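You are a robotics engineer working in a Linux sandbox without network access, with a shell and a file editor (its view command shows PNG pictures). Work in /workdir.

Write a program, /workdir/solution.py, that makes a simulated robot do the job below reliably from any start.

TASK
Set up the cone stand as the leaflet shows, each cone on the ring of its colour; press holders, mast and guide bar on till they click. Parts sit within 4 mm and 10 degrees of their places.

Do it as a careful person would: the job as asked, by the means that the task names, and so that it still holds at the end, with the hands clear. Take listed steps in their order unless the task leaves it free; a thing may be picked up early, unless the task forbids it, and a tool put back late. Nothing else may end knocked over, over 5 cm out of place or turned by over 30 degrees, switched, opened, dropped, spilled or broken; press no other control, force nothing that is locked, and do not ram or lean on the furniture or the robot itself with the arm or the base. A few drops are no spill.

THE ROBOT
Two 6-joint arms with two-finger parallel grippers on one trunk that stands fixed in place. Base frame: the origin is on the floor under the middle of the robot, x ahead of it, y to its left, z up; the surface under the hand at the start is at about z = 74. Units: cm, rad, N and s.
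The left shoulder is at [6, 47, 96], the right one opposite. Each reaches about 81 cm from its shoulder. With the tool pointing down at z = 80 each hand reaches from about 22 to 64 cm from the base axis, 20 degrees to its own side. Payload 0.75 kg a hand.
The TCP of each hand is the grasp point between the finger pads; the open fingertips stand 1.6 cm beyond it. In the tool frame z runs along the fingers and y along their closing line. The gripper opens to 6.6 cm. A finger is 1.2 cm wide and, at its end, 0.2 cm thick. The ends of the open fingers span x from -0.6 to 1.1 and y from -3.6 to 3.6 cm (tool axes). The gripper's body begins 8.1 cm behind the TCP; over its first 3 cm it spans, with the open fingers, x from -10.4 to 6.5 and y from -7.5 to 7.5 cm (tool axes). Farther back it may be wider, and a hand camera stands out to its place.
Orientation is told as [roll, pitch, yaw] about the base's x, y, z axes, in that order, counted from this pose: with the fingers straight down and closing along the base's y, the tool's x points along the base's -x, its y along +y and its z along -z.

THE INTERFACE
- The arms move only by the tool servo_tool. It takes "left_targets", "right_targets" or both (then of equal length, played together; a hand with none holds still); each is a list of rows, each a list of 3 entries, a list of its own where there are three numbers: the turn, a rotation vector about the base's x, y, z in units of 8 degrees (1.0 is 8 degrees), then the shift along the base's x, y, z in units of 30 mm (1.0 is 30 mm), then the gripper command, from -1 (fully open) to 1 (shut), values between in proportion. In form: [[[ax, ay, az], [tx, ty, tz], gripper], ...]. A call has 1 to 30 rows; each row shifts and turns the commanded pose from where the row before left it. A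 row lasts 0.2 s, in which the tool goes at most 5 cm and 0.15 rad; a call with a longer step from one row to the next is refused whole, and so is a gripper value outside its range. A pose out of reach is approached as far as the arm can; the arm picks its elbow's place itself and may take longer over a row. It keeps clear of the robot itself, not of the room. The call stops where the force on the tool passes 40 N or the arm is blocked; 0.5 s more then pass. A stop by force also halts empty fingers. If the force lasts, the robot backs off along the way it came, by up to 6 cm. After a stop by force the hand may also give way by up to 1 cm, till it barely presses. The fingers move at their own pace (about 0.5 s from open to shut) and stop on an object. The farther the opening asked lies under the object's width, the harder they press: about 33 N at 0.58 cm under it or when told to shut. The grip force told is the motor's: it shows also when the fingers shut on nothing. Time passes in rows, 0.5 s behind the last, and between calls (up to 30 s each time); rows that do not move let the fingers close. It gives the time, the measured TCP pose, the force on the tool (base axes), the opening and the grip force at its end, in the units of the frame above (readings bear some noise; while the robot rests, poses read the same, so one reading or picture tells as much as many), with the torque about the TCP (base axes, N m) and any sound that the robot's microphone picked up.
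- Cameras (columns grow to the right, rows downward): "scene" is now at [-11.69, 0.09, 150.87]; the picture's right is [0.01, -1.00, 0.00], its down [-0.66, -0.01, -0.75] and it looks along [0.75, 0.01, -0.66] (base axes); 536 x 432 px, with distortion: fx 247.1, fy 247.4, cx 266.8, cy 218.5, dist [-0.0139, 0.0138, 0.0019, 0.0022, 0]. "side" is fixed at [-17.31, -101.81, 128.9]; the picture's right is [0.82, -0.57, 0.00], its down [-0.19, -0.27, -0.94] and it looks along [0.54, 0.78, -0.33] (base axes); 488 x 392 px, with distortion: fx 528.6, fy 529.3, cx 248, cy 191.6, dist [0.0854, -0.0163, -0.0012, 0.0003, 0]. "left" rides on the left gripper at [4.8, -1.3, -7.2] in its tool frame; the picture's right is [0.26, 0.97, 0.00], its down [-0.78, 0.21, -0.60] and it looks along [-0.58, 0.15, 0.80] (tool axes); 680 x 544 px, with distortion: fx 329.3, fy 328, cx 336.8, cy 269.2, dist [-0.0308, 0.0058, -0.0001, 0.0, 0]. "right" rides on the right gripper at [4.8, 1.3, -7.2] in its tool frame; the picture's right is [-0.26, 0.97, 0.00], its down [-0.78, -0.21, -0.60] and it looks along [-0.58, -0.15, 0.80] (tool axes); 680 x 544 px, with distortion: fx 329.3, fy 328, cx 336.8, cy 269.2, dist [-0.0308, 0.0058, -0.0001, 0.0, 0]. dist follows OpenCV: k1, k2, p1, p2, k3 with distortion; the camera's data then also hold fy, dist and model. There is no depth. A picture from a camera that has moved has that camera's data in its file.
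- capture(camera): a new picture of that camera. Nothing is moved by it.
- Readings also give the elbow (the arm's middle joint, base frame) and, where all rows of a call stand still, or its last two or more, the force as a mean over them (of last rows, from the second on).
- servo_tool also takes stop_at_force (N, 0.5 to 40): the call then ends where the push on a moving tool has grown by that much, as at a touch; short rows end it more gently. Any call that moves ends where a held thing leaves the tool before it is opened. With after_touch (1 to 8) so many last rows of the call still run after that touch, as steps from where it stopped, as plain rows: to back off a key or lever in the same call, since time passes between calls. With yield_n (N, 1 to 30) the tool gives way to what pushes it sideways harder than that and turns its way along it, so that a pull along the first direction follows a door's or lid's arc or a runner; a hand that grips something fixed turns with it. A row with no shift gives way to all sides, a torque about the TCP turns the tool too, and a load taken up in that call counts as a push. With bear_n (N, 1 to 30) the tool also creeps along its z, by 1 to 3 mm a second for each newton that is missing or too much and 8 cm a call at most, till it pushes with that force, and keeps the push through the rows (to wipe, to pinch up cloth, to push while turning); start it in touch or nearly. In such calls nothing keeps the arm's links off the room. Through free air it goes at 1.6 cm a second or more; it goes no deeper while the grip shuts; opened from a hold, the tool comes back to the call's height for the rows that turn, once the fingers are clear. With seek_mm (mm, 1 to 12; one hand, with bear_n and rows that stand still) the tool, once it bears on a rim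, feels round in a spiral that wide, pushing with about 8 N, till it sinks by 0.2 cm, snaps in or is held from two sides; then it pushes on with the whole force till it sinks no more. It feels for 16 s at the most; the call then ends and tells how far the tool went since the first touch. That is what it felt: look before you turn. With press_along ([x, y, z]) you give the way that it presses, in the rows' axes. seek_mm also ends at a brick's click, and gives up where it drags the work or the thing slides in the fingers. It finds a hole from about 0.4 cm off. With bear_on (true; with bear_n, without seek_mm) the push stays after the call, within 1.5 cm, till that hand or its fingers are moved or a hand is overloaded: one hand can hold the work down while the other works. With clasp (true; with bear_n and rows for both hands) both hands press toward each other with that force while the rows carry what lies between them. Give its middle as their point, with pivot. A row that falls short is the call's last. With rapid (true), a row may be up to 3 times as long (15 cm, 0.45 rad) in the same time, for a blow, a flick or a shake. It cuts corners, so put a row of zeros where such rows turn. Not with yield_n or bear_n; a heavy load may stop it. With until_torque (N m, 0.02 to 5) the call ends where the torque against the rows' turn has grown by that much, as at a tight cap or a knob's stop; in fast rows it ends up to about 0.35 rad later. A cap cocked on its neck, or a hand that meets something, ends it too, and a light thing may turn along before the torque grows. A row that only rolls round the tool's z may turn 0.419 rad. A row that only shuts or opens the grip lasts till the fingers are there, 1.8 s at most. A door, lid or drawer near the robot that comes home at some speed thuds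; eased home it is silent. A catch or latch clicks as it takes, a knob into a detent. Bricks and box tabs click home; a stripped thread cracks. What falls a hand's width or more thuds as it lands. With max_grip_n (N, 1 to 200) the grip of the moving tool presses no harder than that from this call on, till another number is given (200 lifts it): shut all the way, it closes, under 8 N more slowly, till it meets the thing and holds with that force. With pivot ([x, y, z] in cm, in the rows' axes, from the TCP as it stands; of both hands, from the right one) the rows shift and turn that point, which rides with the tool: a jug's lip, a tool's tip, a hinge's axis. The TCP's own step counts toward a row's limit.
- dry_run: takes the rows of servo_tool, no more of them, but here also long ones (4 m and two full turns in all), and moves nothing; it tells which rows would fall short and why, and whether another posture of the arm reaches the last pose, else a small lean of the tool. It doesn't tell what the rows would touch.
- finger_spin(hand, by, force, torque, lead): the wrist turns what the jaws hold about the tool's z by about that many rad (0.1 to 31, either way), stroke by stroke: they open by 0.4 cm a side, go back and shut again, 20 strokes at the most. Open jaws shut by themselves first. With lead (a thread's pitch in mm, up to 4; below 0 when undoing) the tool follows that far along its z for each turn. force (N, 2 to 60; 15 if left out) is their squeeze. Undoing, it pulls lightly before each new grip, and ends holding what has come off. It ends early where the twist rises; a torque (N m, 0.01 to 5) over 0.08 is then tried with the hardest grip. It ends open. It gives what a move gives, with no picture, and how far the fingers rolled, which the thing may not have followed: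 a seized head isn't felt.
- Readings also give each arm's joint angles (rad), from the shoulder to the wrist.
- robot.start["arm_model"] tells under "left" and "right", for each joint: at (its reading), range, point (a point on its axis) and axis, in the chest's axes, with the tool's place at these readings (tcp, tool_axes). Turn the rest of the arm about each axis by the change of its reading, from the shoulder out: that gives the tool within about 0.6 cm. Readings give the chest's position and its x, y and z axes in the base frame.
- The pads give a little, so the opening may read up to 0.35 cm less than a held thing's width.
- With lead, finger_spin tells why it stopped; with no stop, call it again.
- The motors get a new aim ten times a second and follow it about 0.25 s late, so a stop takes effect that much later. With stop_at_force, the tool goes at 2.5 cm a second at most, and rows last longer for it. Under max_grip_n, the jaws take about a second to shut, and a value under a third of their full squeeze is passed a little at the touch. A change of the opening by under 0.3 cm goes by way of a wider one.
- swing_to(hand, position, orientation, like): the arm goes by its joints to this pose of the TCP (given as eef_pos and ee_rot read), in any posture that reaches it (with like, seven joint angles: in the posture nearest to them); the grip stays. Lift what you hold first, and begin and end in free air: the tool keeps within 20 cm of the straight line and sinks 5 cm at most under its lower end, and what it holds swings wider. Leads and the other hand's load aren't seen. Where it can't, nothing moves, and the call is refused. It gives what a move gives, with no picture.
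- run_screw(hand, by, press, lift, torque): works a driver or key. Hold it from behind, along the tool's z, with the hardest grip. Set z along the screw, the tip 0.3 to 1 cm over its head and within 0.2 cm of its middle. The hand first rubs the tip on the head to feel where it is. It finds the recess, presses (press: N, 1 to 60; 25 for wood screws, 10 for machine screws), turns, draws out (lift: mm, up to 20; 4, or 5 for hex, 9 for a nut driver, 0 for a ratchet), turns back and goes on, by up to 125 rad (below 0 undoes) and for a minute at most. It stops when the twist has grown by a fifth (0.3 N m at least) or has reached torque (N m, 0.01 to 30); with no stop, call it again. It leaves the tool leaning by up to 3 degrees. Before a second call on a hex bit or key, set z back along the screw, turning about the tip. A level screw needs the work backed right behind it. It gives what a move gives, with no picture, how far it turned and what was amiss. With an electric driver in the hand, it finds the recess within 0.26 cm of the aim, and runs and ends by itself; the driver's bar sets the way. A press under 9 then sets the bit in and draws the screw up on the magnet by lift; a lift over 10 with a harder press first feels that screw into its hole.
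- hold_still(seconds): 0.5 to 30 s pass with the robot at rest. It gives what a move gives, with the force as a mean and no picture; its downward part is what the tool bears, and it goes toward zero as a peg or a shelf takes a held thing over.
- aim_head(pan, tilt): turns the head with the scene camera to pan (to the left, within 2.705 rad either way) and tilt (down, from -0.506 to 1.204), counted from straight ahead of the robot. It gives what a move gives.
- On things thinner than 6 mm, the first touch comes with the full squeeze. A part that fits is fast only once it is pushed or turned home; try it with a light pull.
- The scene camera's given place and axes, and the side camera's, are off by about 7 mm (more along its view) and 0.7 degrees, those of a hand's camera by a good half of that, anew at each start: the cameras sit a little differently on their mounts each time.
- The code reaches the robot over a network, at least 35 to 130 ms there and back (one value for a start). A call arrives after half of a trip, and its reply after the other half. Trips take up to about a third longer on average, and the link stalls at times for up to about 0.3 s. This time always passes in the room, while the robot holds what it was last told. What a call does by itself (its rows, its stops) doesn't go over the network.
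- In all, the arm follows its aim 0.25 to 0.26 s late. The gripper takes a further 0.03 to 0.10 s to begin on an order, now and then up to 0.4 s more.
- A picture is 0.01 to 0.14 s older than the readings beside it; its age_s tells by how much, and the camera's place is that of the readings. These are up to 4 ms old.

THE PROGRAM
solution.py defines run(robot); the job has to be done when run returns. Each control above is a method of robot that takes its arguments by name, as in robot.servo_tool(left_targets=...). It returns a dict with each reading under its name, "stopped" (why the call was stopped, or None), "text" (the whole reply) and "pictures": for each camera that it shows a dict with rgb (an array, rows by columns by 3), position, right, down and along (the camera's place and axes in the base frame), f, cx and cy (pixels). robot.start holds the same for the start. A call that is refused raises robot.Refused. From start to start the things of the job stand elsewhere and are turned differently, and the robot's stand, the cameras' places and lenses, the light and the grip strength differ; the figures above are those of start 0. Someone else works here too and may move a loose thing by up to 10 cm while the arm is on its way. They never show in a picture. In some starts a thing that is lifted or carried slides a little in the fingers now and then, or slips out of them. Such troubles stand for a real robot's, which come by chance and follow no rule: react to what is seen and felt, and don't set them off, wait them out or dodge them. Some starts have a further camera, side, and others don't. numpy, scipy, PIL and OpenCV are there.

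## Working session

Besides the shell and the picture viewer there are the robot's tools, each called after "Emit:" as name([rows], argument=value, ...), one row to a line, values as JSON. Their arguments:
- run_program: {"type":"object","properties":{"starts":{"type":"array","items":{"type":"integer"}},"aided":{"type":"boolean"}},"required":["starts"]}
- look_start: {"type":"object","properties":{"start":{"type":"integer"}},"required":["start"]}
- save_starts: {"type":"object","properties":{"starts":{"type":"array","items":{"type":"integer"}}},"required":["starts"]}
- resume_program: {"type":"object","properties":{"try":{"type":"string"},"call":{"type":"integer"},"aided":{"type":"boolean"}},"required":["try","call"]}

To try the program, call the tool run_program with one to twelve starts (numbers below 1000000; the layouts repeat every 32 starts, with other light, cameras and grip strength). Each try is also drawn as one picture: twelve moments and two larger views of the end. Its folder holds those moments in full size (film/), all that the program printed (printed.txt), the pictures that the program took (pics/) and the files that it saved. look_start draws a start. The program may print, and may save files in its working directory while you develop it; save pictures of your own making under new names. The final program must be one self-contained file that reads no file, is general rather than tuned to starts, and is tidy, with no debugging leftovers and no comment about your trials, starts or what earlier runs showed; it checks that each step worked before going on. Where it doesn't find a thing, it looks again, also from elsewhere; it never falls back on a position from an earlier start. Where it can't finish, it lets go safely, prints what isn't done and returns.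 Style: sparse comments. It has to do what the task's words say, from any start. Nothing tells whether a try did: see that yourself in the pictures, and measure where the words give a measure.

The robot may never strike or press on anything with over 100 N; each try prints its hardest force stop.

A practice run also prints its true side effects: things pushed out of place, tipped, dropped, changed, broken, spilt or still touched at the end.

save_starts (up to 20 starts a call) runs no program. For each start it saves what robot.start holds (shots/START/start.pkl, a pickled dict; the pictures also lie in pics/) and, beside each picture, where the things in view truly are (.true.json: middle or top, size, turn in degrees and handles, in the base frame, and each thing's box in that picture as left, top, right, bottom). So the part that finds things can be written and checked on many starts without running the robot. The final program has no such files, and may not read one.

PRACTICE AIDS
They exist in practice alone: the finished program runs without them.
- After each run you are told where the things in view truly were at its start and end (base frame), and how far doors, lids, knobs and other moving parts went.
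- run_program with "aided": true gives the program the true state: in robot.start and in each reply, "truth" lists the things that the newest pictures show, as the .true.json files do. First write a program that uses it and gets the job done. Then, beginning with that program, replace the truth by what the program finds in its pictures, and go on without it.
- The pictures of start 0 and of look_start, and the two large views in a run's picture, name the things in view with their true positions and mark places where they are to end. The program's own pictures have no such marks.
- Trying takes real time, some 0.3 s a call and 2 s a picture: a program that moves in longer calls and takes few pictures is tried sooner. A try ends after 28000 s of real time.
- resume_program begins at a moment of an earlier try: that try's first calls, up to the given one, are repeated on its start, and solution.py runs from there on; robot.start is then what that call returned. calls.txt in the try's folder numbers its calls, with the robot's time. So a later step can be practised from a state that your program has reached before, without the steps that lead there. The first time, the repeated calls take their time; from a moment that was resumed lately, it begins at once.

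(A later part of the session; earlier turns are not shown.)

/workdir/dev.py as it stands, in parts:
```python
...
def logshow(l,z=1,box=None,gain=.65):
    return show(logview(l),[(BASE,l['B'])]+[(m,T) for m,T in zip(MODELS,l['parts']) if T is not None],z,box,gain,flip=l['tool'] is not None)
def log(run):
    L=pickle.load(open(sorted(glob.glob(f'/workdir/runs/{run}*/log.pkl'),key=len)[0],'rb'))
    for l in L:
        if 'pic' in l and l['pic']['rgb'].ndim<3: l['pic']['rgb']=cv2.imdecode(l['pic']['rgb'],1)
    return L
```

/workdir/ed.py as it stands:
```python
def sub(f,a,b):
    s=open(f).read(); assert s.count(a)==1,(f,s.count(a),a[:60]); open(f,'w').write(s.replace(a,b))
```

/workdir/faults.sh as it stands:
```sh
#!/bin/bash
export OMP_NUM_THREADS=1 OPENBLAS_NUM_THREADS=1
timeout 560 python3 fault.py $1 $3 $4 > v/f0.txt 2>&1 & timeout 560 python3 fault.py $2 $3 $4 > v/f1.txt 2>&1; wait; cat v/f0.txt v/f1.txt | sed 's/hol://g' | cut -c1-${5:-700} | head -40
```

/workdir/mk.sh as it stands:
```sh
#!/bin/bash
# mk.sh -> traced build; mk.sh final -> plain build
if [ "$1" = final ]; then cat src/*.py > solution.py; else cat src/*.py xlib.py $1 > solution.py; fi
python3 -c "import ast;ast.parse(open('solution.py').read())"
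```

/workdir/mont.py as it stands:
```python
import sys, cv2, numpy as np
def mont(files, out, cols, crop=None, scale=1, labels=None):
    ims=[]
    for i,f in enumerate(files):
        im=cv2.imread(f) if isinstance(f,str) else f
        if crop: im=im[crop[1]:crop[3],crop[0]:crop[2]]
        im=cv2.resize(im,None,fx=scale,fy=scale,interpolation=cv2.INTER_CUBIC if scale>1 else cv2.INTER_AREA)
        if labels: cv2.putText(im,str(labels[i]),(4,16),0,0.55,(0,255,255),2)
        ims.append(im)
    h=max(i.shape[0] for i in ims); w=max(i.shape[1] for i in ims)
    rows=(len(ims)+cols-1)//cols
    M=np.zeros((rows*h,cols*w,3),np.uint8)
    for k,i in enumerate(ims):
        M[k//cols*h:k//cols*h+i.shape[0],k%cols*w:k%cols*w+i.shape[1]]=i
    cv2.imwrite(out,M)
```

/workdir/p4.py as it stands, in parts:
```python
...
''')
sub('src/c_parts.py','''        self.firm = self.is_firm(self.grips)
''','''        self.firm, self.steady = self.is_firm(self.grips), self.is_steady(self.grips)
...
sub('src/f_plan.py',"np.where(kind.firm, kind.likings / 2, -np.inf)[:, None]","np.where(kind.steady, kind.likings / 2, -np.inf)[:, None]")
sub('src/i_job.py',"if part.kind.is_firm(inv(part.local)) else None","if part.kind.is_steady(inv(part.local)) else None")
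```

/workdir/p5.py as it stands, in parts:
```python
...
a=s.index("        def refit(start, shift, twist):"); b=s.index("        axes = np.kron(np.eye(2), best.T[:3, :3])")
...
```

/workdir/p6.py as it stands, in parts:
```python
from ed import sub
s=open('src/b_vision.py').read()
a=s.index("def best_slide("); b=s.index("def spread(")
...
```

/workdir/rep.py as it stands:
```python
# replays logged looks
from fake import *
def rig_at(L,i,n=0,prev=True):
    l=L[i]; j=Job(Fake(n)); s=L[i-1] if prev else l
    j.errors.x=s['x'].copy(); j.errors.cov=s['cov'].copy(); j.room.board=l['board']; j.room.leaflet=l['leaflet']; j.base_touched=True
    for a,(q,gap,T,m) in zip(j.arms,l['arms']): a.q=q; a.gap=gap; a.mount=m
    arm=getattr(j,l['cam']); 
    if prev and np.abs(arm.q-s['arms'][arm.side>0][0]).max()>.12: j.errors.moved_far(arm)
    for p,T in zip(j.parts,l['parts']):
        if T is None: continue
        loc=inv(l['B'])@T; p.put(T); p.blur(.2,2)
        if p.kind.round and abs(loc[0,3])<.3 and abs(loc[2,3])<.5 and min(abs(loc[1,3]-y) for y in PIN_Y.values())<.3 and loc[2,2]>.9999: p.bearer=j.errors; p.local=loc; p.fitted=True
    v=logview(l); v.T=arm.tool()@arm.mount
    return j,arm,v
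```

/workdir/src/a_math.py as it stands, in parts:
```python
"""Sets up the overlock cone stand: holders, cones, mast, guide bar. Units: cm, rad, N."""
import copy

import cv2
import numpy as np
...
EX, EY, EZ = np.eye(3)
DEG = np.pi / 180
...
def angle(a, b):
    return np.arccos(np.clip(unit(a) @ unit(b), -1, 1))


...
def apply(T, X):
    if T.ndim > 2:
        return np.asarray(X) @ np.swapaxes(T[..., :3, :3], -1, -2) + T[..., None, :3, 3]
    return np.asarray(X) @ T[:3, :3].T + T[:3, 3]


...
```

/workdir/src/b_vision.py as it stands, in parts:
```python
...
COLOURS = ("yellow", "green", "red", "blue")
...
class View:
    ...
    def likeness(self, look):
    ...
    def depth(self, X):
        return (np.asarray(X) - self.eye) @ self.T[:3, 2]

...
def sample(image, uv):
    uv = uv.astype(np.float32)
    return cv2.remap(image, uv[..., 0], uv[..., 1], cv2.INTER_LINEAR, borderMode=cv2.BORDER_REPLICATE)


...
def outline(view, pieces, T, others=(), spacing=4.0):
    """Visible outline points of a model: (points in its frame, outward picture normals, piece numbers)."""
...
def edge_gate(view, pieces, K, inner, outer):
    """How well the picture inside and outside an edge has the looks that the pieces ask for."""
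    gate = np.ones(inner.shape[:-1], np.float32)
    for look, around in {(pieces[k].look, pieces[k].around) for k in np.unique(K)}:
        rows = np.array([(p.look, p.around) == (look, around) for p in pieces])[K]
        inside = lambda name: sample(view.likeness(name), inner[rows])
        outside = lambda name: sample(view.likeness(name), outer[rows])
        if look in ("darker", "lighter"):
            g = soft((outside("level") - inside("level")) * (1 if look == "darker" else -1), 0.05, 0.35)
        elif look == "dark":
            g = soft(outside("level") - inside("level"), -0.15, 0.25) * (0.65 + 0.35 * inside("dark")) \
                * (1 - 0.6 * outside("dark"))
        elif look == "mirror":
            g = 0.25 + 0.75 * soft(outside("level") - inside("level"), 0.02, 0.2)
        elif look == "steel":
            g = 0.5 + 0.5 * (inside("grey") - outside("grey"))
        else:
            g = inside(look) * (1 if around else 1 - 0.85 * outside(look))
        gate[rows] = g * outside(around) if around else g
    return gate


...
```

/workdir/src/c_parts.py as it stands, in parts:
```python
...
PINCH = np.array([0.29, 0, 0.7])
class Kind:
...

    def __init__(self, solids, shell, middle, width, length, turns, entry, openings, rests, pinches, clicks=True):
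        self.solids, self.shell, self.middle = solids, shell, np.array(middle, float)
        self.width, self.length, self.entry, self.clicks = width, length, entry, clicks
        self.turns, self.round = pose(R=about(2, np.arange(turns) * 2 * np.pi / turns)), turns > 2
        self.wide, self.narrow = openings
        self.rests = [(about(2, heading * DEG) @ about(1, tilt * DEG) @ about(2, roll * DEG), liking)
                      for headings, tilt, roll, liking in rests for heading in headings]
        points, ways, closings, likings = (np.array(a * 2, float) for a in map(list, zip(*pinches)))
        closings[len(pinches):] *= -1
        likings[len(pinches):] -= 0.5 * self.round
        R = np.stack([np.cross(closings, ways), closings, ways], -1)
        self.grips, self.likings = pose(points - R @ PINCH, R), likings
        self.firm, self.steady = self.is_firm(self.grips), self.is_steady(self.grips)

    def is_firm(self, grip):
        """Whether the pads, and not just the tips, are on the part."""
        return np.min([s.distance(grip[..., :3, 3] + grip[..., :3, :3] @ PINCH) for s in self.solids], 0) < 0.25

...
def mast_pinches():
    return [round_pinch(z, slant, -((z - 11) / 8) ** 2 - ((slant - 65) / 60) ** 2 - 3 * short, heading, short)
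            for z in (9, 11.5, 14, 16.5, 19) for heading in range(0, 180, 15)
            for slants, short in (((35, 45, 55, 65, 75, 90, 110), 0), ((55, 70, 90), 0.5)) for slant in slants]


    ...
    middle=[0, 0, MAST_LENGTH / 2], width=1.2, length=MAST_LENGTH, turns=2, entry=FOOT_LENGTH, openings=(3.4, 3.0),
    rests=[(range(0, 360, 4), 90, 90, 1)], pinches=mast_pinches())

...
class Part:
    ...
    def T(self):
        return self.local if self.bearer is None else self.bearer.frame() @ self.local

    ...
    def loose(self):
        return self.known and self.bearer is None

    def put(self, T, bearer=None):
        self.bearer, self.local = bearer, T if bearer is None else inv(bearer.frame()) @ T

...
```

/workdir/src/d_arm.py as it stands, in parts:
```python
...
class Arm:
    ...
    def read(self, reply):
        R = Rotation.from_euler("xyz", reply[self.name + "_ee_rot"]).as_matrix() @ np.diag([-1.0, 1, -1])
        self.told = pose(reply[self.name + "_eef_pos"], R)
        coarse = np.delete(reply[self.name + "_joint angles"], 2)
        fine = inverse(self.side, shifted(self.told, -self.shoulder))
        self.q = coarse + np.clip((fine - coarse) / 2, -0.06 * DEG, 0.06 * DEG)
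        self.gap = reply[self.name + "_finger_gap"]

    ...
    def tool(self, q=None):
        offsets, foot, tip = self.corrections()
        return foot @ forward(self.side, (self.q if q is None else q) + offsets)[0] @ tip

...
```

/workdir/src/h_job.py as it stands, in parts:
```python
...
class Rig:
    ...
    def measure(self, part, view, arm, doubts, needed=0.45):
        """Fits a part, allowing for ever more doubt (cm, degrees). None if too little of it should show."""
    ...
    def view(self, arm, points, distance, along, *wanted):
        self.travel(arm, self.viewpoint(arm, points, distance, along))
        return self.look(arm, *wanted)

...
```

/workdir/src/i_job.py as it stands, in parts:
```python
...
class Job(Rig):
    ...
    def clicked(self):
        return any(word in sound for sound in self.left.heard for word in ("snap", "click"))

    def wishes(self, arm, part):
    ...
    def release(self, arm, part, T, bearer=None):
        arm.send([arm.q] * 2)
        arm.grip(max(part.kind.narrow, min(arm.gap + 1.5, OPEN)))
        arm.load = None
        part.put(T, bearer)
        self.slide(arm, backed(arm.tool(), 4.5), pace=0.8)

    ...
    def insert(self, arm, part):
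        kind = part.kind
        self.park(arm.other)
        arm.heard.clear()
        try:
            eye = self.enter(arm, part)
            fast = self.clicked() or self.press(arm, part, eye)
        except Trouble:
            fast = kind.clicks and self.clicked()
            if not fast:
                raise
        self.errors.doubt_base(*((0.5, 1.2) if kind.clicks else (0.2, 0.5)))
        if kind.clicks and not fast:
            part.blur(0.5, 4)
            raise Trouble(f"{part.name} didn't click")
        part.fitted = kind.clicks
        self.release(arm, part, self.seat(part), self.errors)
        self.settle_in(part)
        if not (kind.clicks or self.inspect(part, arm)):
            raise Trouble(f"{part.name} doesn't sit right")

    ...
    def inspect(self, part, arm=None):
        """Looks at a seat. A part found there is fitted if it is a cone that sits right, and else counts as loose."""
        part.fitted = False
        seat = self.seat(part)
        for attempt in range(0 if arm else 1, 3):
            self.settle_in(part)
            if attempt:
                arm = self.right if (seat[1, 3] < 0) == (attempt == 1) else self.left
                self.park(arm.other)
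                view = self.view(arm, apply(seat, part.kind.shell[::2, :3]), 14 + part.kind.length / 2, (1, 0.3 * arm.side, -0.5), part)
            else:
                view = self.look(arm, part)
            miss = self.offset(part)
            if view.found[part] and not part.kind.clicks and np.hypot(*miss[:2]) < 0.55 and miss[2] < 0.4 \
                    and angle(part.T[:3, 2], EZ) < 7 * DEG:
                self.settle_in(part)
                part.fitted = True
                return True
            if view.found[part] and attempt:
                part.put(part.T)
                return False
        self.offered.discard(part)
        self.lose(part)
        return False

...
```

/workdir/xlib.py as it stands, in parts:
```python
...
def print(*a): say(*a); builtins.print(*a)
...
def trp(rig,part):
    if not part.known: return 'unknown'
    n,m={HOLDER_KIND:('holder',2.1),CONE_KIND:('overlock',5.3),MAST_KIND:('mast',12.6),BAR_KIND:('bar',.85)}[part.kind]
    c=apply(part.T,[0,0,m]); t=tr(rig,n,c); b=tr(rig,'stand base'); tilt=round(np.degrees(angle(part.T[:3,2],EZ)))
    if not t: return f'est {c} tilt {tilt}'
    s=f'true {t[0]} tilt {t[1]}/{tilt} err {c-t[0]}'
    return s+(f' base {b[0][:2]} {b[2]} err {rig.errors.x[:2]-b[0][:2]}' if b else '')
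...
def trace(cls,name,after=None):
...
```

```bash
cd /workdir; cat > e1.py <<'E'
from ed import sub
sub('src/a_math.py',"import copy\n","import copy\nimport re\n")
sub('src/i_job.py',"""        return any(word in sound for sound in self.left.heard for word in ("snap", "click"))
""","""        \"\"\"Whether the part last offered has snapped home and not popped off again.\"\"\"
        sounds = re.findall("snap|click|pop", " ".join(self.left.heard))
        return bool(sounds) and sounds[-1] != "pop"
""")
sub('src/i_job.py',"""        part.fitted = kind.clicks
        self.release(""","""        part.fitted = kind.clicks
        arm.heard.clear()
        self.release(""")
sub('src/i_job.py',"""        \"\"\"Looks at a seat. A part found there is fitted if it is a cone that sits right, and else counts as loose.\"\"\"
        part.fitted = False
        seat = self.seat(part)
""","""        \"\"\"Looks at a seat. A part found there counts as loose unless it sits right and, if it should, has clicked.\"\"\"
        part.fitted = False
        seat, fast = self.seat(part), self.clicked() or not part.kind.clicks
        self.left.heard.clear()
""")
sub('src/i_job.py',"""            if view.found[part] and not part.kind.clicks and np.hypot(*miss[:2]) < 0.55 and miss[2] < 0.4 \\
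                    and angle(part.T[:3, 2], EZ) < 7 * DEG:
""","""            if view.found[part] and fast and np.hypot(*miss[:2]) < 0.55 and miss[2] < 0.4 and angle(part.T[:3, 2], EZ) < 7 * DEG:
""")
sub('src/c_parts.py',"rests, pinches, clicks=True):","rests, pinches, clicks=True, leeway=0.25):")
sub('src/c_parts.py',"self.width, self.length, self.entry, self.clicks = width, length, entry, clicks","self.width, self.length, self.entry, self.clicks, self.leeway = width, length, entry, clicks, leeway")
sub('src/c_parts.py',"for s in self.solids], 0) < 0.25","for s in self.solids], 0) < self.leeway")
sub('src/c_parts.py',"pinches=mast_pinches())","pinches=mast_pinches(), leeway=0.6)")
E
python3 e1.py; sed -n '/def insert/,/def deliver/p' src/i_job.py
```

```text
    def insert(self, arm, part):
        kind = part.kind
        self.park(arm.other)
        arm.heard.clear()
        try:
            eye = self.enter(arm, part)
            fast = self.clicked() or self.press(arm, part, eye)
        except Trouble:
            fast = kind.clicks and self.clicked()
            if not fast:
                raise
        self.errors.doubt_base(*((0.5, 1.2) if kind.clicks else (0.2, 0.5)))
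        if kind.clicks and not fast:
            part.blur(0.5, 4)
            raise Trouble(f"{part.name} didn't click")
        part.fitted = kind.clicks
        arm.heard.clear()
        self.release(arm, part, self.seat(part), self.errors)
        self.settle_in(part)
        if not (kind.clicks or self.inspect(part, arm)):
            raise Trouble(f"{part.name} doesn't sit right")

    def settle_in(self, part):
        part.put(self.seat(part), self.errors)
        part.cov = None
        part.blur(0.1, 0.7)

    def inspect(self, part, arm=None):
        """Looks at a seat. A part found there counts as loose unless it sits right and, if it should, has clicked."""
        part.fitted = False
        seat, fast = self.seat(part), self.clicked() or not part.kind.clicks
        self.left.heard.clear()
        for attempt in range(0 if arm else 1, 3):
            self.settle_in(part)
            if attempt:
                arm = self.right if (seat[1, 3] < 0) == (attempt == 1) else self.left
                self.park(arm.other)
                view = self.view(arm, apply(seat, part.kind.shell[::2, :3]), 14 + part.kind.length / 2, (1, 0.3 * arm.side, -0.5), part)
            else:
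                view = self.look(arm, part)
            miss = self.offset(part)
            if view.found[part] and fast and np.hypot(*miss[:2]) < 0.55 and miss[2] < 0.4 and angle(part.T[:3, 2], EZ) < 7 * DEG:
                self.settle_in(part)
                part.fitted = True
                return True
            if view.found[part] and attempt:
                part.put(part.T)
                return False
        self.offered.discard(part)
        self.lose(part)
        return False

    def deliver(self, arm, part):
```

```bash
cd /workdir; grep -B14 -A2 "\] set_down" runs/027_start51/trace.txt | sed 's/ base \[.*//' | cut -c1-150; echo ....; grep -B5 -A4 "\] search" runs/027_start54/trace.txt | tail -10 | sed 's/ base \[.*//' | cut -c1-150; cat rp6.sh; cat rp6.py 2>/dev/null | cut -c1-220
```

```text
    >> heard snap stopped None
    push 8: F [3.2, -2.5, 11.3] moved [ 0.   -0.03 -0.17]
    press left a holder left: F [3.2, -2.5, 11.3] gap 3.47 off [ 0.02 -0.01  0.02] true [53.0, 17.5, 79.6] tilt 0/0 err [0.16 0.55 0.02]
    slide left: F [2.4, -2.5, -1.3] gap 5.01
    choose_grip a holder: -8.59 right pinch [0.  0.  2.2] z [ 0.    0.91 -0.42] toolz [ 0.15  0.85 -0.51]
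[86 t208 r252] take right a holder
  look 21 right base None 0.0 0.0 hol+0.81 yel+0.83 mas+1.00 0.4s
        hol true [64.4, -22.9, 76.8] tilt 21/19 err [ 0.38  0.24 -0.02]
    slide right: F [3.1, 0.4, -1.6] gap 5.78
    slide right: F [-1.8, -0.3, 0.3] gap 5.78
    slide right: F [6.2, 0.9, -2.5] gap 3.39
  look 22 right base None 0.0 0.0 hol+0.84 yel-0.29 0.4s
        hol true [64.3, -22.9, 81.0] tilt 22/22 err [ 0.45  0.45 -0.09]
[93 t222 r268] hand_over right a holder
[93 t222 r268] set_down right a holder
  look 23 right base None 0.0 0.0 hol+0.72 red+0.84 0.9s
        hol true [40.4, -21.3, 81.4] tilt 104/103 err [ 0.51  0.3  -0.11]
....
        gre true [52.9, 0.3, 83.1] tilt 0/1 err [ 0.44 -0.45  0.04]
    choose_grip the blue cone: 3.08 left pinch [ 0. -0.  5.] z [-0.45  0.78 -0.42] toolz [-0.21 -0.88 -0.41]
[181 t433 r573] take left the blue cone
  look 43 left base True 0.04 0.1 blu-0.30 0.6s
        blu true [44.7, 31.0, 79.3] tilt 0/1 err [ 0.77 -0.22 -0.04]
[183 t443 r582] search 
  look 44 scene
  look 45 left base True 0.09 0.2 mas+0.88 0.2s
  look 46 left base None 0.0 0.0  0.0s
      new blu true [44.7, 31.0, 79.3] tilt 0/1 err [ 0.5  -0.36  0.04]
export OMP_NUM_THREADS=1; (python3 rp6.py 025_start24,025_start2,025_start5,025_start7,025_start9,025_start10,025_start3,025_start11,025_start13 v/r1.pkl & python3 rp6.py 025_start20,025_start21,025_start31,024_start1,024_start17,024_start28,024_start29,024_start4,024_start8 v/r2.pkl; wait) 2>&1 | tail
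python3 - <<'F'
import pickle,numpy as np
np.set_printoptions(precision=2,suppress=True,linewidth=170)
R=pickle.load(open('v/r1.pkl','rb'))+pickle.load(open('v/r2.pkl','rb'))
for moved in (0,1):
  for k in ('right','along','WRONG','no','none'):
    A=np.array([r[4:] for r in R if r[3]==k and (r[2]>0)==moved],float)
    if len(A): print(moved,k,len(A),*([np.nanpercentile(x,[0,5,25,50,75,95,100]) for x in (A[:,0],A[:,0]-A[:,1],A[:,2])] if k[:2]!='no' else []))
F
# false acceptance of a displaced mast
from rep import *
import dev
rng=np.random.default_rng(1); out=[]
def feats(v,p,j,arm):
    o=j.around(p,arm); T=p.T; X,N,K=outline(v,MAST,T,o); rod=K>2
    if rod.sum()<10: return np.nan,np.nan,np.nan
    X=X[rod]; mid=X*[0,0,1]
    s=lambda k,look:sample(v.likeness(look),v.project(apply(T,mid+k*(X-mid)))[None]).mean()
    ins=np.mean([s(k,'steel') for k in (0.1,.6)])
    return ins,s(2.0,'steel'),fit_model(v,MAST,T,spread(.001,.01),o,(2,)).support
for run in sys.argv[1].split(','):
    L=log(run); n=int(run.split('start')[1])%32
    for i,l in enumerate(L):
        if l['tool'] is None or 'before' not in l: continue
        T0,cov=l['before'][8]
        if T0 is None or l['parts'][8] is None or T0[2,3]>77.5: continue
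        j,arm,v=rig_at(L,i,n,False); p=j.mast
        d=v.depth(apply(T0,[0,0,12.6])); uv=v.project(apply(T0,[0,0,12.6]))
        if d>20 or not v.open_at(uv): continue
        for k in range(4):
            D=pose(np.r_[rng.choice([-1,1])*rng.uniform(2,6),rng.uniform(-4,4),0]); T=D@T0@pose([0,0,12.6])@pose(R=T0[:3,:3].T@about(2,rng.normal()*.15)@T0[:3,:3])@pose([0,0,-12.6])
            p.put(T if k else T0); p.cov=cov
            r=j.measure(p,v,arm,[(0.3,2),(0.9,10)])
            if not r: out.append((run,i,k,'no' if r is not None else 'none',0,0,0)); continue
            e=apply(inv(l['parts'][8]),p.middle)-[0,0,12.6]
            out.append((run,i,k,'right' if np.linalg.norm(e)<1 else 'along' if np.hypot(*e[:2])<.7 else 'WRONG',*feats(v,p,j,arm)))
pickle.dump(out,open(sys.argv[2],'wb'))
```

```bash
cd /workdir; cat lv.py | cut -c1-250; python3 - <<'E' 2>&1 | tail -30
import glob,re
for d in sorted(glob.glob('runs/027_start*')):
    tr=open(d+'/trace.txt').read().split('\n'); out=[]
    for k,s in enumerate(tr):
        if s.startswith('  look') and k+1<len(tr) and tr[k+1].startswith('        '):
            nm=tr[k+1].split()[0]
            m=re.findall(nm+r'(-0\.\d+| LOST0\.\d+)',s)
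            if m and nm+'+' not in s: out.append(s.split()[1]+':'+nm+m[0]+'('+[x for x in tr[:k] if x.startswith('[')][-1].split('] ')[1].split()[0]+')')
    print(d[5:],' '.join(out))
E
```

```text
from dev import *
L=log(sys.argv[1]); idx=[int(i) for i in sys.argv[2].split(',')]; z=float(sys.argv[3]) if len(sys.argv)>3 else .9
ims=[]
for i in idx:
    l=L[i]
    if 'before' in l: l['parts']=[T if T is not None else b[0] for T,b in zip(l['parts'],l['before'])]
    ims.append(logshow(l,z))
mont(ims,'v/a.png',min(len(ims),3 if z<1 else 2),labels=idx)
027_start35 
027_start38 48:blu-0.42(hand_over)
027_start44 23:hol-0.37(take) 45:blu-0.27(take)
027_start47 33:blu-0.40(take) 34:blu-0.44(insert)
027_start48 27:blu-0.39(take)
027_start50 29:blu-0.49(insert) 49:yel-0.39(insert) 52:yel-0.41(inspect)
027_start51 
027_start54 22:hol-0.38(take) 43:blu-0.30(take) 48:blu-0.41(take)
027_start55 16:hol LOST0.13(take) 30:blu-0.43(take) 64:gui-0.86(take) 67:gui-0.90(take) 70:gui-0.89(take) 73:gui-0.91(take)
027_start58 40:gre-0.47(insert)
027_start59 33:blu-0.49(insert) 38:gre-0.34(take)
027_start62 29:blu-0.05(take) 33:blu-0.50(take)
```

```bash
cd /workdir; cat > mv.py <<'E'
from dev import *
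ims=[];lab=[]
for s in sys.argv[1].split(','):
    r,i=s.split(':'); l=log(r)[int(i)]
    if 'before' in l: l['parts']=[T if T is not None else b[0] for T,b in zip(l['parts'],l['before'])]
    ims.append(logshow(l,float(sys.argv[2]) if len(sys.argv)>2 else .9)); lab.append(s[-10:])
mont(ims,'v/a.png',3,labels=lab)
E
python3 mv.py 027_start44:45,027_start47:33,027_start48:27,027_start54:43,027_start62:29,027_start55:30 2>&1 | tail -3
```

```text
(no output)
```

View /workdir/v/a.png

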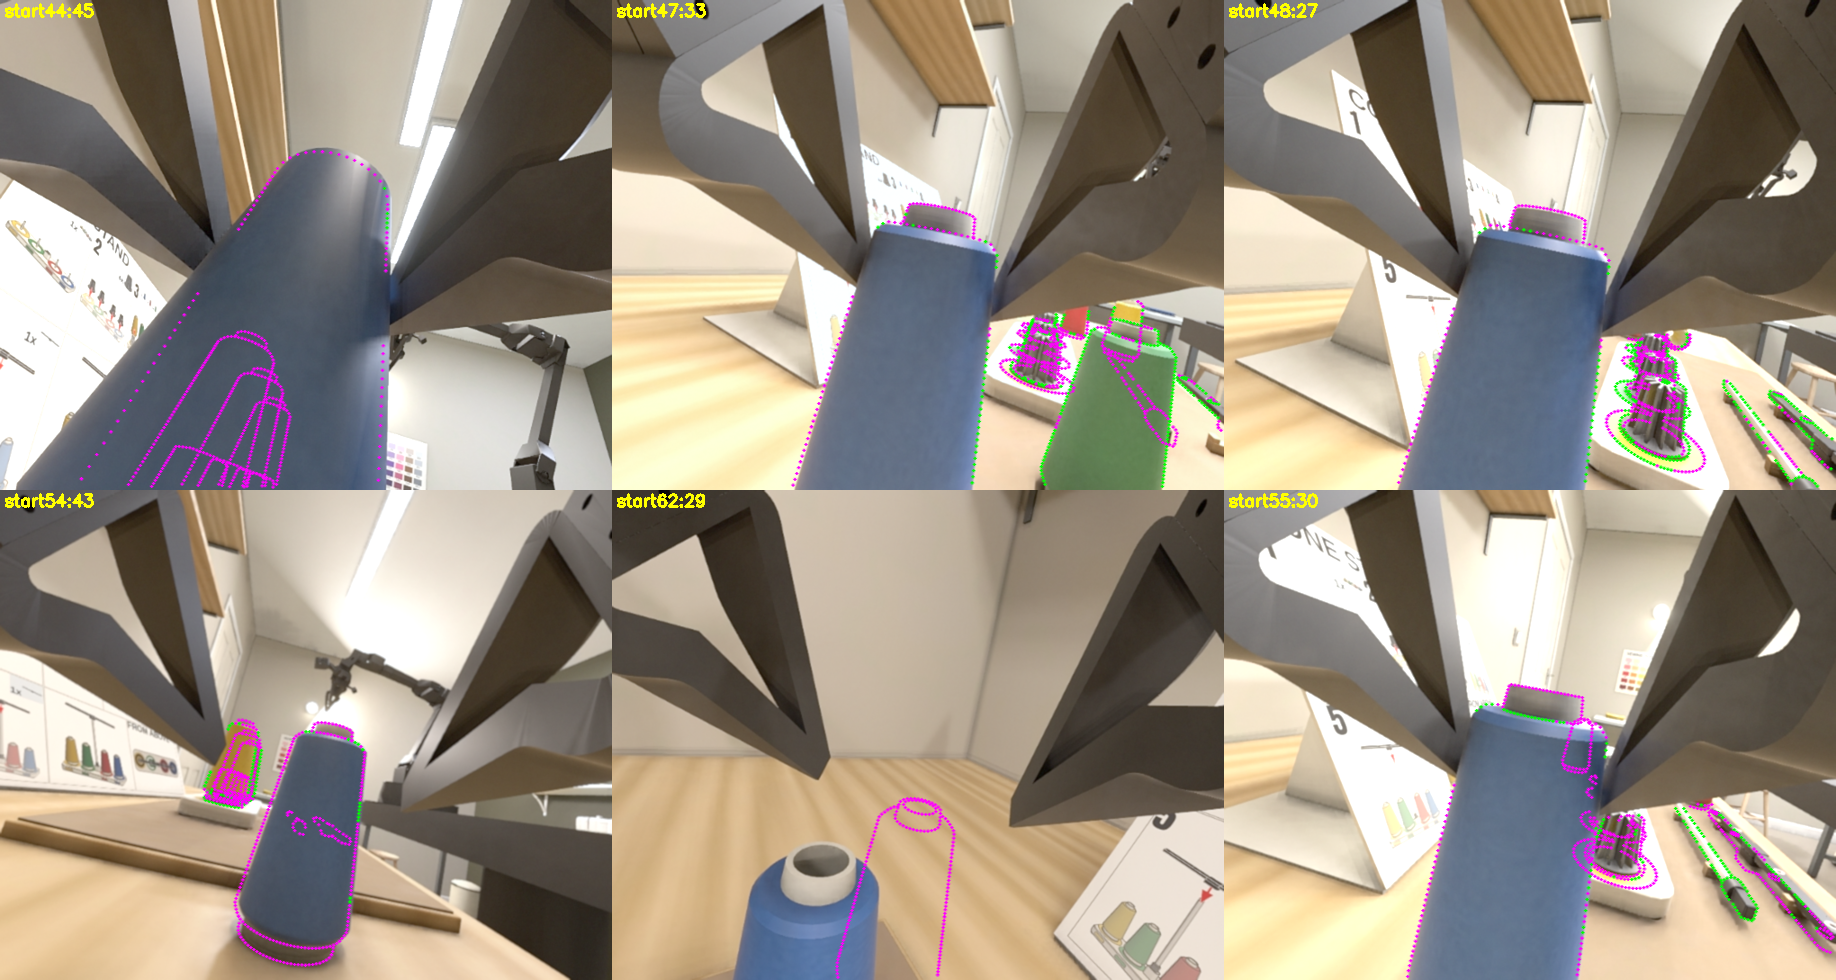

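```bash
cd /workdir; cat > rc.py <<'E'
# replay of cone measures: python3 rc.py runs out
from rep import *
import dev
out={}
for run in sys.argv[1].split(','):
    L=log(run); n=int(run.split('start')[1])%32
    for i,l in enumerate(L):
        if l['tool'] is None or 'before' not in l: continue
        for k in range(4,8):
            T0,cov=l['before'][k]
            if T0 is None or l['parts'][k] is None or cov is None: continue
            j,arm,v=rig_at(L,i,n,False); p=j.parts[k]
            if p.fitted or v.depth(apply(T0,[0,0,5]))>26: continue
            held=[a for a in j.arms if a.gap<5.6 and np.linalg.norm(apply(a.tool(),PINCH)-apply(T0,[0,0,5]))<5]
            p.put(T0,held[0] if held else None); p.cov=cov
            fits=[]; sm=dev.search_model
            dev.search_model=lambda *a:(fits.append(sm(*a)),fits[-1])[1]
            r=j.measure(p,v,arm,[(0.05,.7),(.3,4),(.8,12)] if arm in held else [(0.3,2),(0.9,10)]); dev.search_model=sm
            if r is None: continue
            t=min([t for t in l['truth'] if 'overlock' in t['name']] or [None],key=lambda t:t and np.linalg.norm(t['centre']-apply(T0,[0,0,5.3])))
            b=[t for t in l['truth'] if t['name']=='stand base']
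            e=np.nan
            if t and b and r: e=np.linalg.norm(apply(p.T,[0,0,5.3])-t['centre']-np.r_[l['B'][:2,3]-b[0]['centre'][:2],0])
            out[run,i,k]=(r,max(f.support for f in fits),e,abs(np.degrees(angle(p.T[:3,2],EZ))-t['tilt']) if t and r else np.nan,arm in held)
pickle.dump(out,open(sys.argv[2],'wb'))
E
cat > rc.sh <<'E'
export OMP_NUM_THREADS=1; (python3 rc.py 027_start35,027_start38,027_start44,027_start47,027_start48,027_start50,025_start2,025_start5 v/r1.pkl & python3 rc.py 027_start51,027_start54,027_start55,027_start58,027_start59,027_start62,025_start11,025_start7 v/r2.pkl; wait) 2>&1 | tail
python3 - <<'F'
import pickle,numpy as np
np.set_printoptions(precision=2,suppress=True,linewidth=170)
R={**pickle.load(open('v/r1.pkl','rb')),**pickle.load(open('v/r2.pkl','rb'))}
for k in range(4,8):
  for own in (0,1):
    A=np.array([v[:4] for (r,i,kk),v in R.items() if kk==k and v[4]==own],float)
    print(k,own,len(A),'miss',int((A[:,0]==0).sum()),'sup',np.percentile(A[:,1],[5,25,50]),'err',np.nanpercentile(A[:,2],[50,90,100]),'tilt',np.nanpercentile(A[:,3],[50,90,100]))
F
E
head -12 dev.py | cut -c1-200; time bash rc.sh
```

```text
import pickle, json, glob, sys, time
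from mont import mont
for f in sorted(glob.glob('/workdir/src/*.py')): exec(compile(open(f).read(),f,'exec'))
np.set_printoptions(precision=2,suppress=True,linewidth=170)
def things(s):
    T={}
    for c in ['scene','left','right','side']:
        for t in json.load(open(f'/workdir/shots/{s}/pics/000_{c}.true.json'))['things']: T[(t['name'],tuple(t['centre']))]=t
    return list(T.values())
def start(s): return pickle.load(open(f'/workdir/shots/{s}/start.pkl','rb'))
def rdT(rd,h): return pose(rd[h+'_eef_pos'],Rotation.from_euler('xyz',rd[h+'_ee_rot']).as_matrix()@np.diag([-1.,1,-1]))
def show(view,models,z=1,box=None,gain=.7,others=(),flip=True):
4 0 96 miss 4 sup [0.57 0.72 0.78] err [0.18 0.44 0.81] tilt [0.48 2.06 6.6 ]
4 1 54 miss 2 sup [0.53 0.65 0.71] err [0.14 0.34 0.39] tilt [0.34 0.61 1.19]
5 0 92 miss 3 sup [0.58 0.72 0.8 ] err [0.17 0.32 0.6 ] tilt [0.45 1.15 2.56]
5 1 45 miss 1 sup [0.5  0.63 0.68] err [0.11 0.21 0.36] tilt [0.31 0.54 2.93]
6 0 71 miss 0 sup [0.67 0.77 0.87] err [0.2  0.41 0.7 ] tilt [0.43 1.68 5.25]
6 1 46 miss 0 sup [0.67 0.76 0.79] err [0.13 0.29 0.89] tilt [0.33 0.63 0.9 ]
7 0 83 miss 4 sup [0.53 0.67 0.78] err [0.16 0.39 1.15] tilt [ 0.42  1.59 11.89]
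7 1 52 miss 13 sup [0.41 0.49 0.6 ] err [0.14 0.34 0.44] tilt [0.42 1.11 2.31]
real	3m3.476s
user	5m38.284s
sys	0m4.615s
```

```bash
cd /workdir; cp src/b_vision.py v/b_before.py; cat > e1.py <<'E'
from ed import sub
sub('src/b_vision.py',"""        else:
            g = inside(look) * (1 if around else 1 - 0.85 * outside(look))
""","""        elif look in COLOURS and not around:
            # Thread turns pale toward its outline.
            deeper = sample(view.likeness(look), 3 * inner[rows] - 2 * outer[rows])
            g = np.maximum(inside(look), 0.6 * deeper * inside("steel")) * (1 - 0.85 * outside(look))
        else:
            g = inside(look) * (1 if around else 1 - 0.85 * outside(look))
""")
E
python3 e1.py; time bash rc.sh
```

```text
4 0 96 miss 4 sup [0.57 0.72 0.78] err [0.18 0.44 0.81] tilt [0.49 2.11 6.52]
4 1 54 miss 2 sup [0.52 0.65 0.72] err [0.13 0.34 0.43] tilt [0.34 0.58 0.96]
5 0 92 miss 3 sup [0.57 0.72 0.81] err [0.17 0.32 0.6 ] tilt [0.48 1.18 2.56]
5 1 45 miss 1 sup [0.57 0.67 0.7 ] err [0.11 0.21 0.37] tilt [0.29 0.52 0.81]
6 0 71 miss 0 sup [0.67 0.77 0.87] err [0.2  0.41 0.7 ] tilt [0.46 1.68 5.23]
6 1 46 miss 0 sup [0.67 0.76 0.79] err [0.13 0.29 0.89] tilt [0.34 0.61 0.89]
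7 0 83 miss 1 sup [0.63 0.77 0.85] err [0.16 0.38 1.12] tilt [ 0.39  1.51 12.39]
7 1 52 miss 3 sup [0.52 0.71 0.77] err [0.13 0.29 0.35] tilt [0.37 0.78 1.43]
real	2m21.899s
user	4m23.152s
sys	0m4.553s
```

```bash
cd /workdir; ./mk.sh; python3 -c "import solution" 2>&1 | tail -3; ./faults.sh 1,23,9 14,29,12 2 1 60 2>&1 | tail -8; grep -c "Trouble\|Error" v/f0.txt v/f1.txt; cat v/f0.txt v/f1.txt | tr ' ' '\n' | grep '^!' | sort | uniq -c | sort -rn | head -20
```

```text
1 OK   real SEARCH L5 <drop> !a_holder_slipped_out_of_hand I
23 OK   real SEARCH L5 R5 L5 <slide> !a_holder_didn't_click 
9 OK   real SEARCH L5 R5 R5 R5 <miss> !hand_missed_a_holder 
14 OK   real SEARCH L5 L5 R5 R4 <drop> !a_holder_slipped_out
29 OK   real SEARCH L5 R5 L5 SEARCH L6 R5 <drop> !a_holder_s
12 OK   real SEARCH R5 L5 R5 <stop> !right_arm_was_stopped:_
v/f0.txt:0
v/f1.txt:0
      5 !a_holder_slipped_out_of_hand
      4 !left_arm_was_stopped:_blocked
      4 !a_holder_didn't_click
      1 !yellow_cone_slipped_out_of_hand
      1 !right_arm_was_stopped:_blocked
      1 !right_arm_can't_reach
      1 !mast_slipped_out_of_hand
      1 !mast_didn't_click
      1 !hand_missed_blue_cone
      1 !hand_missed_a_holder
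      1 !green_cone_slipped_out_of_hand
      1 !blue_cone_wasn't_seen_in_other_hand
```

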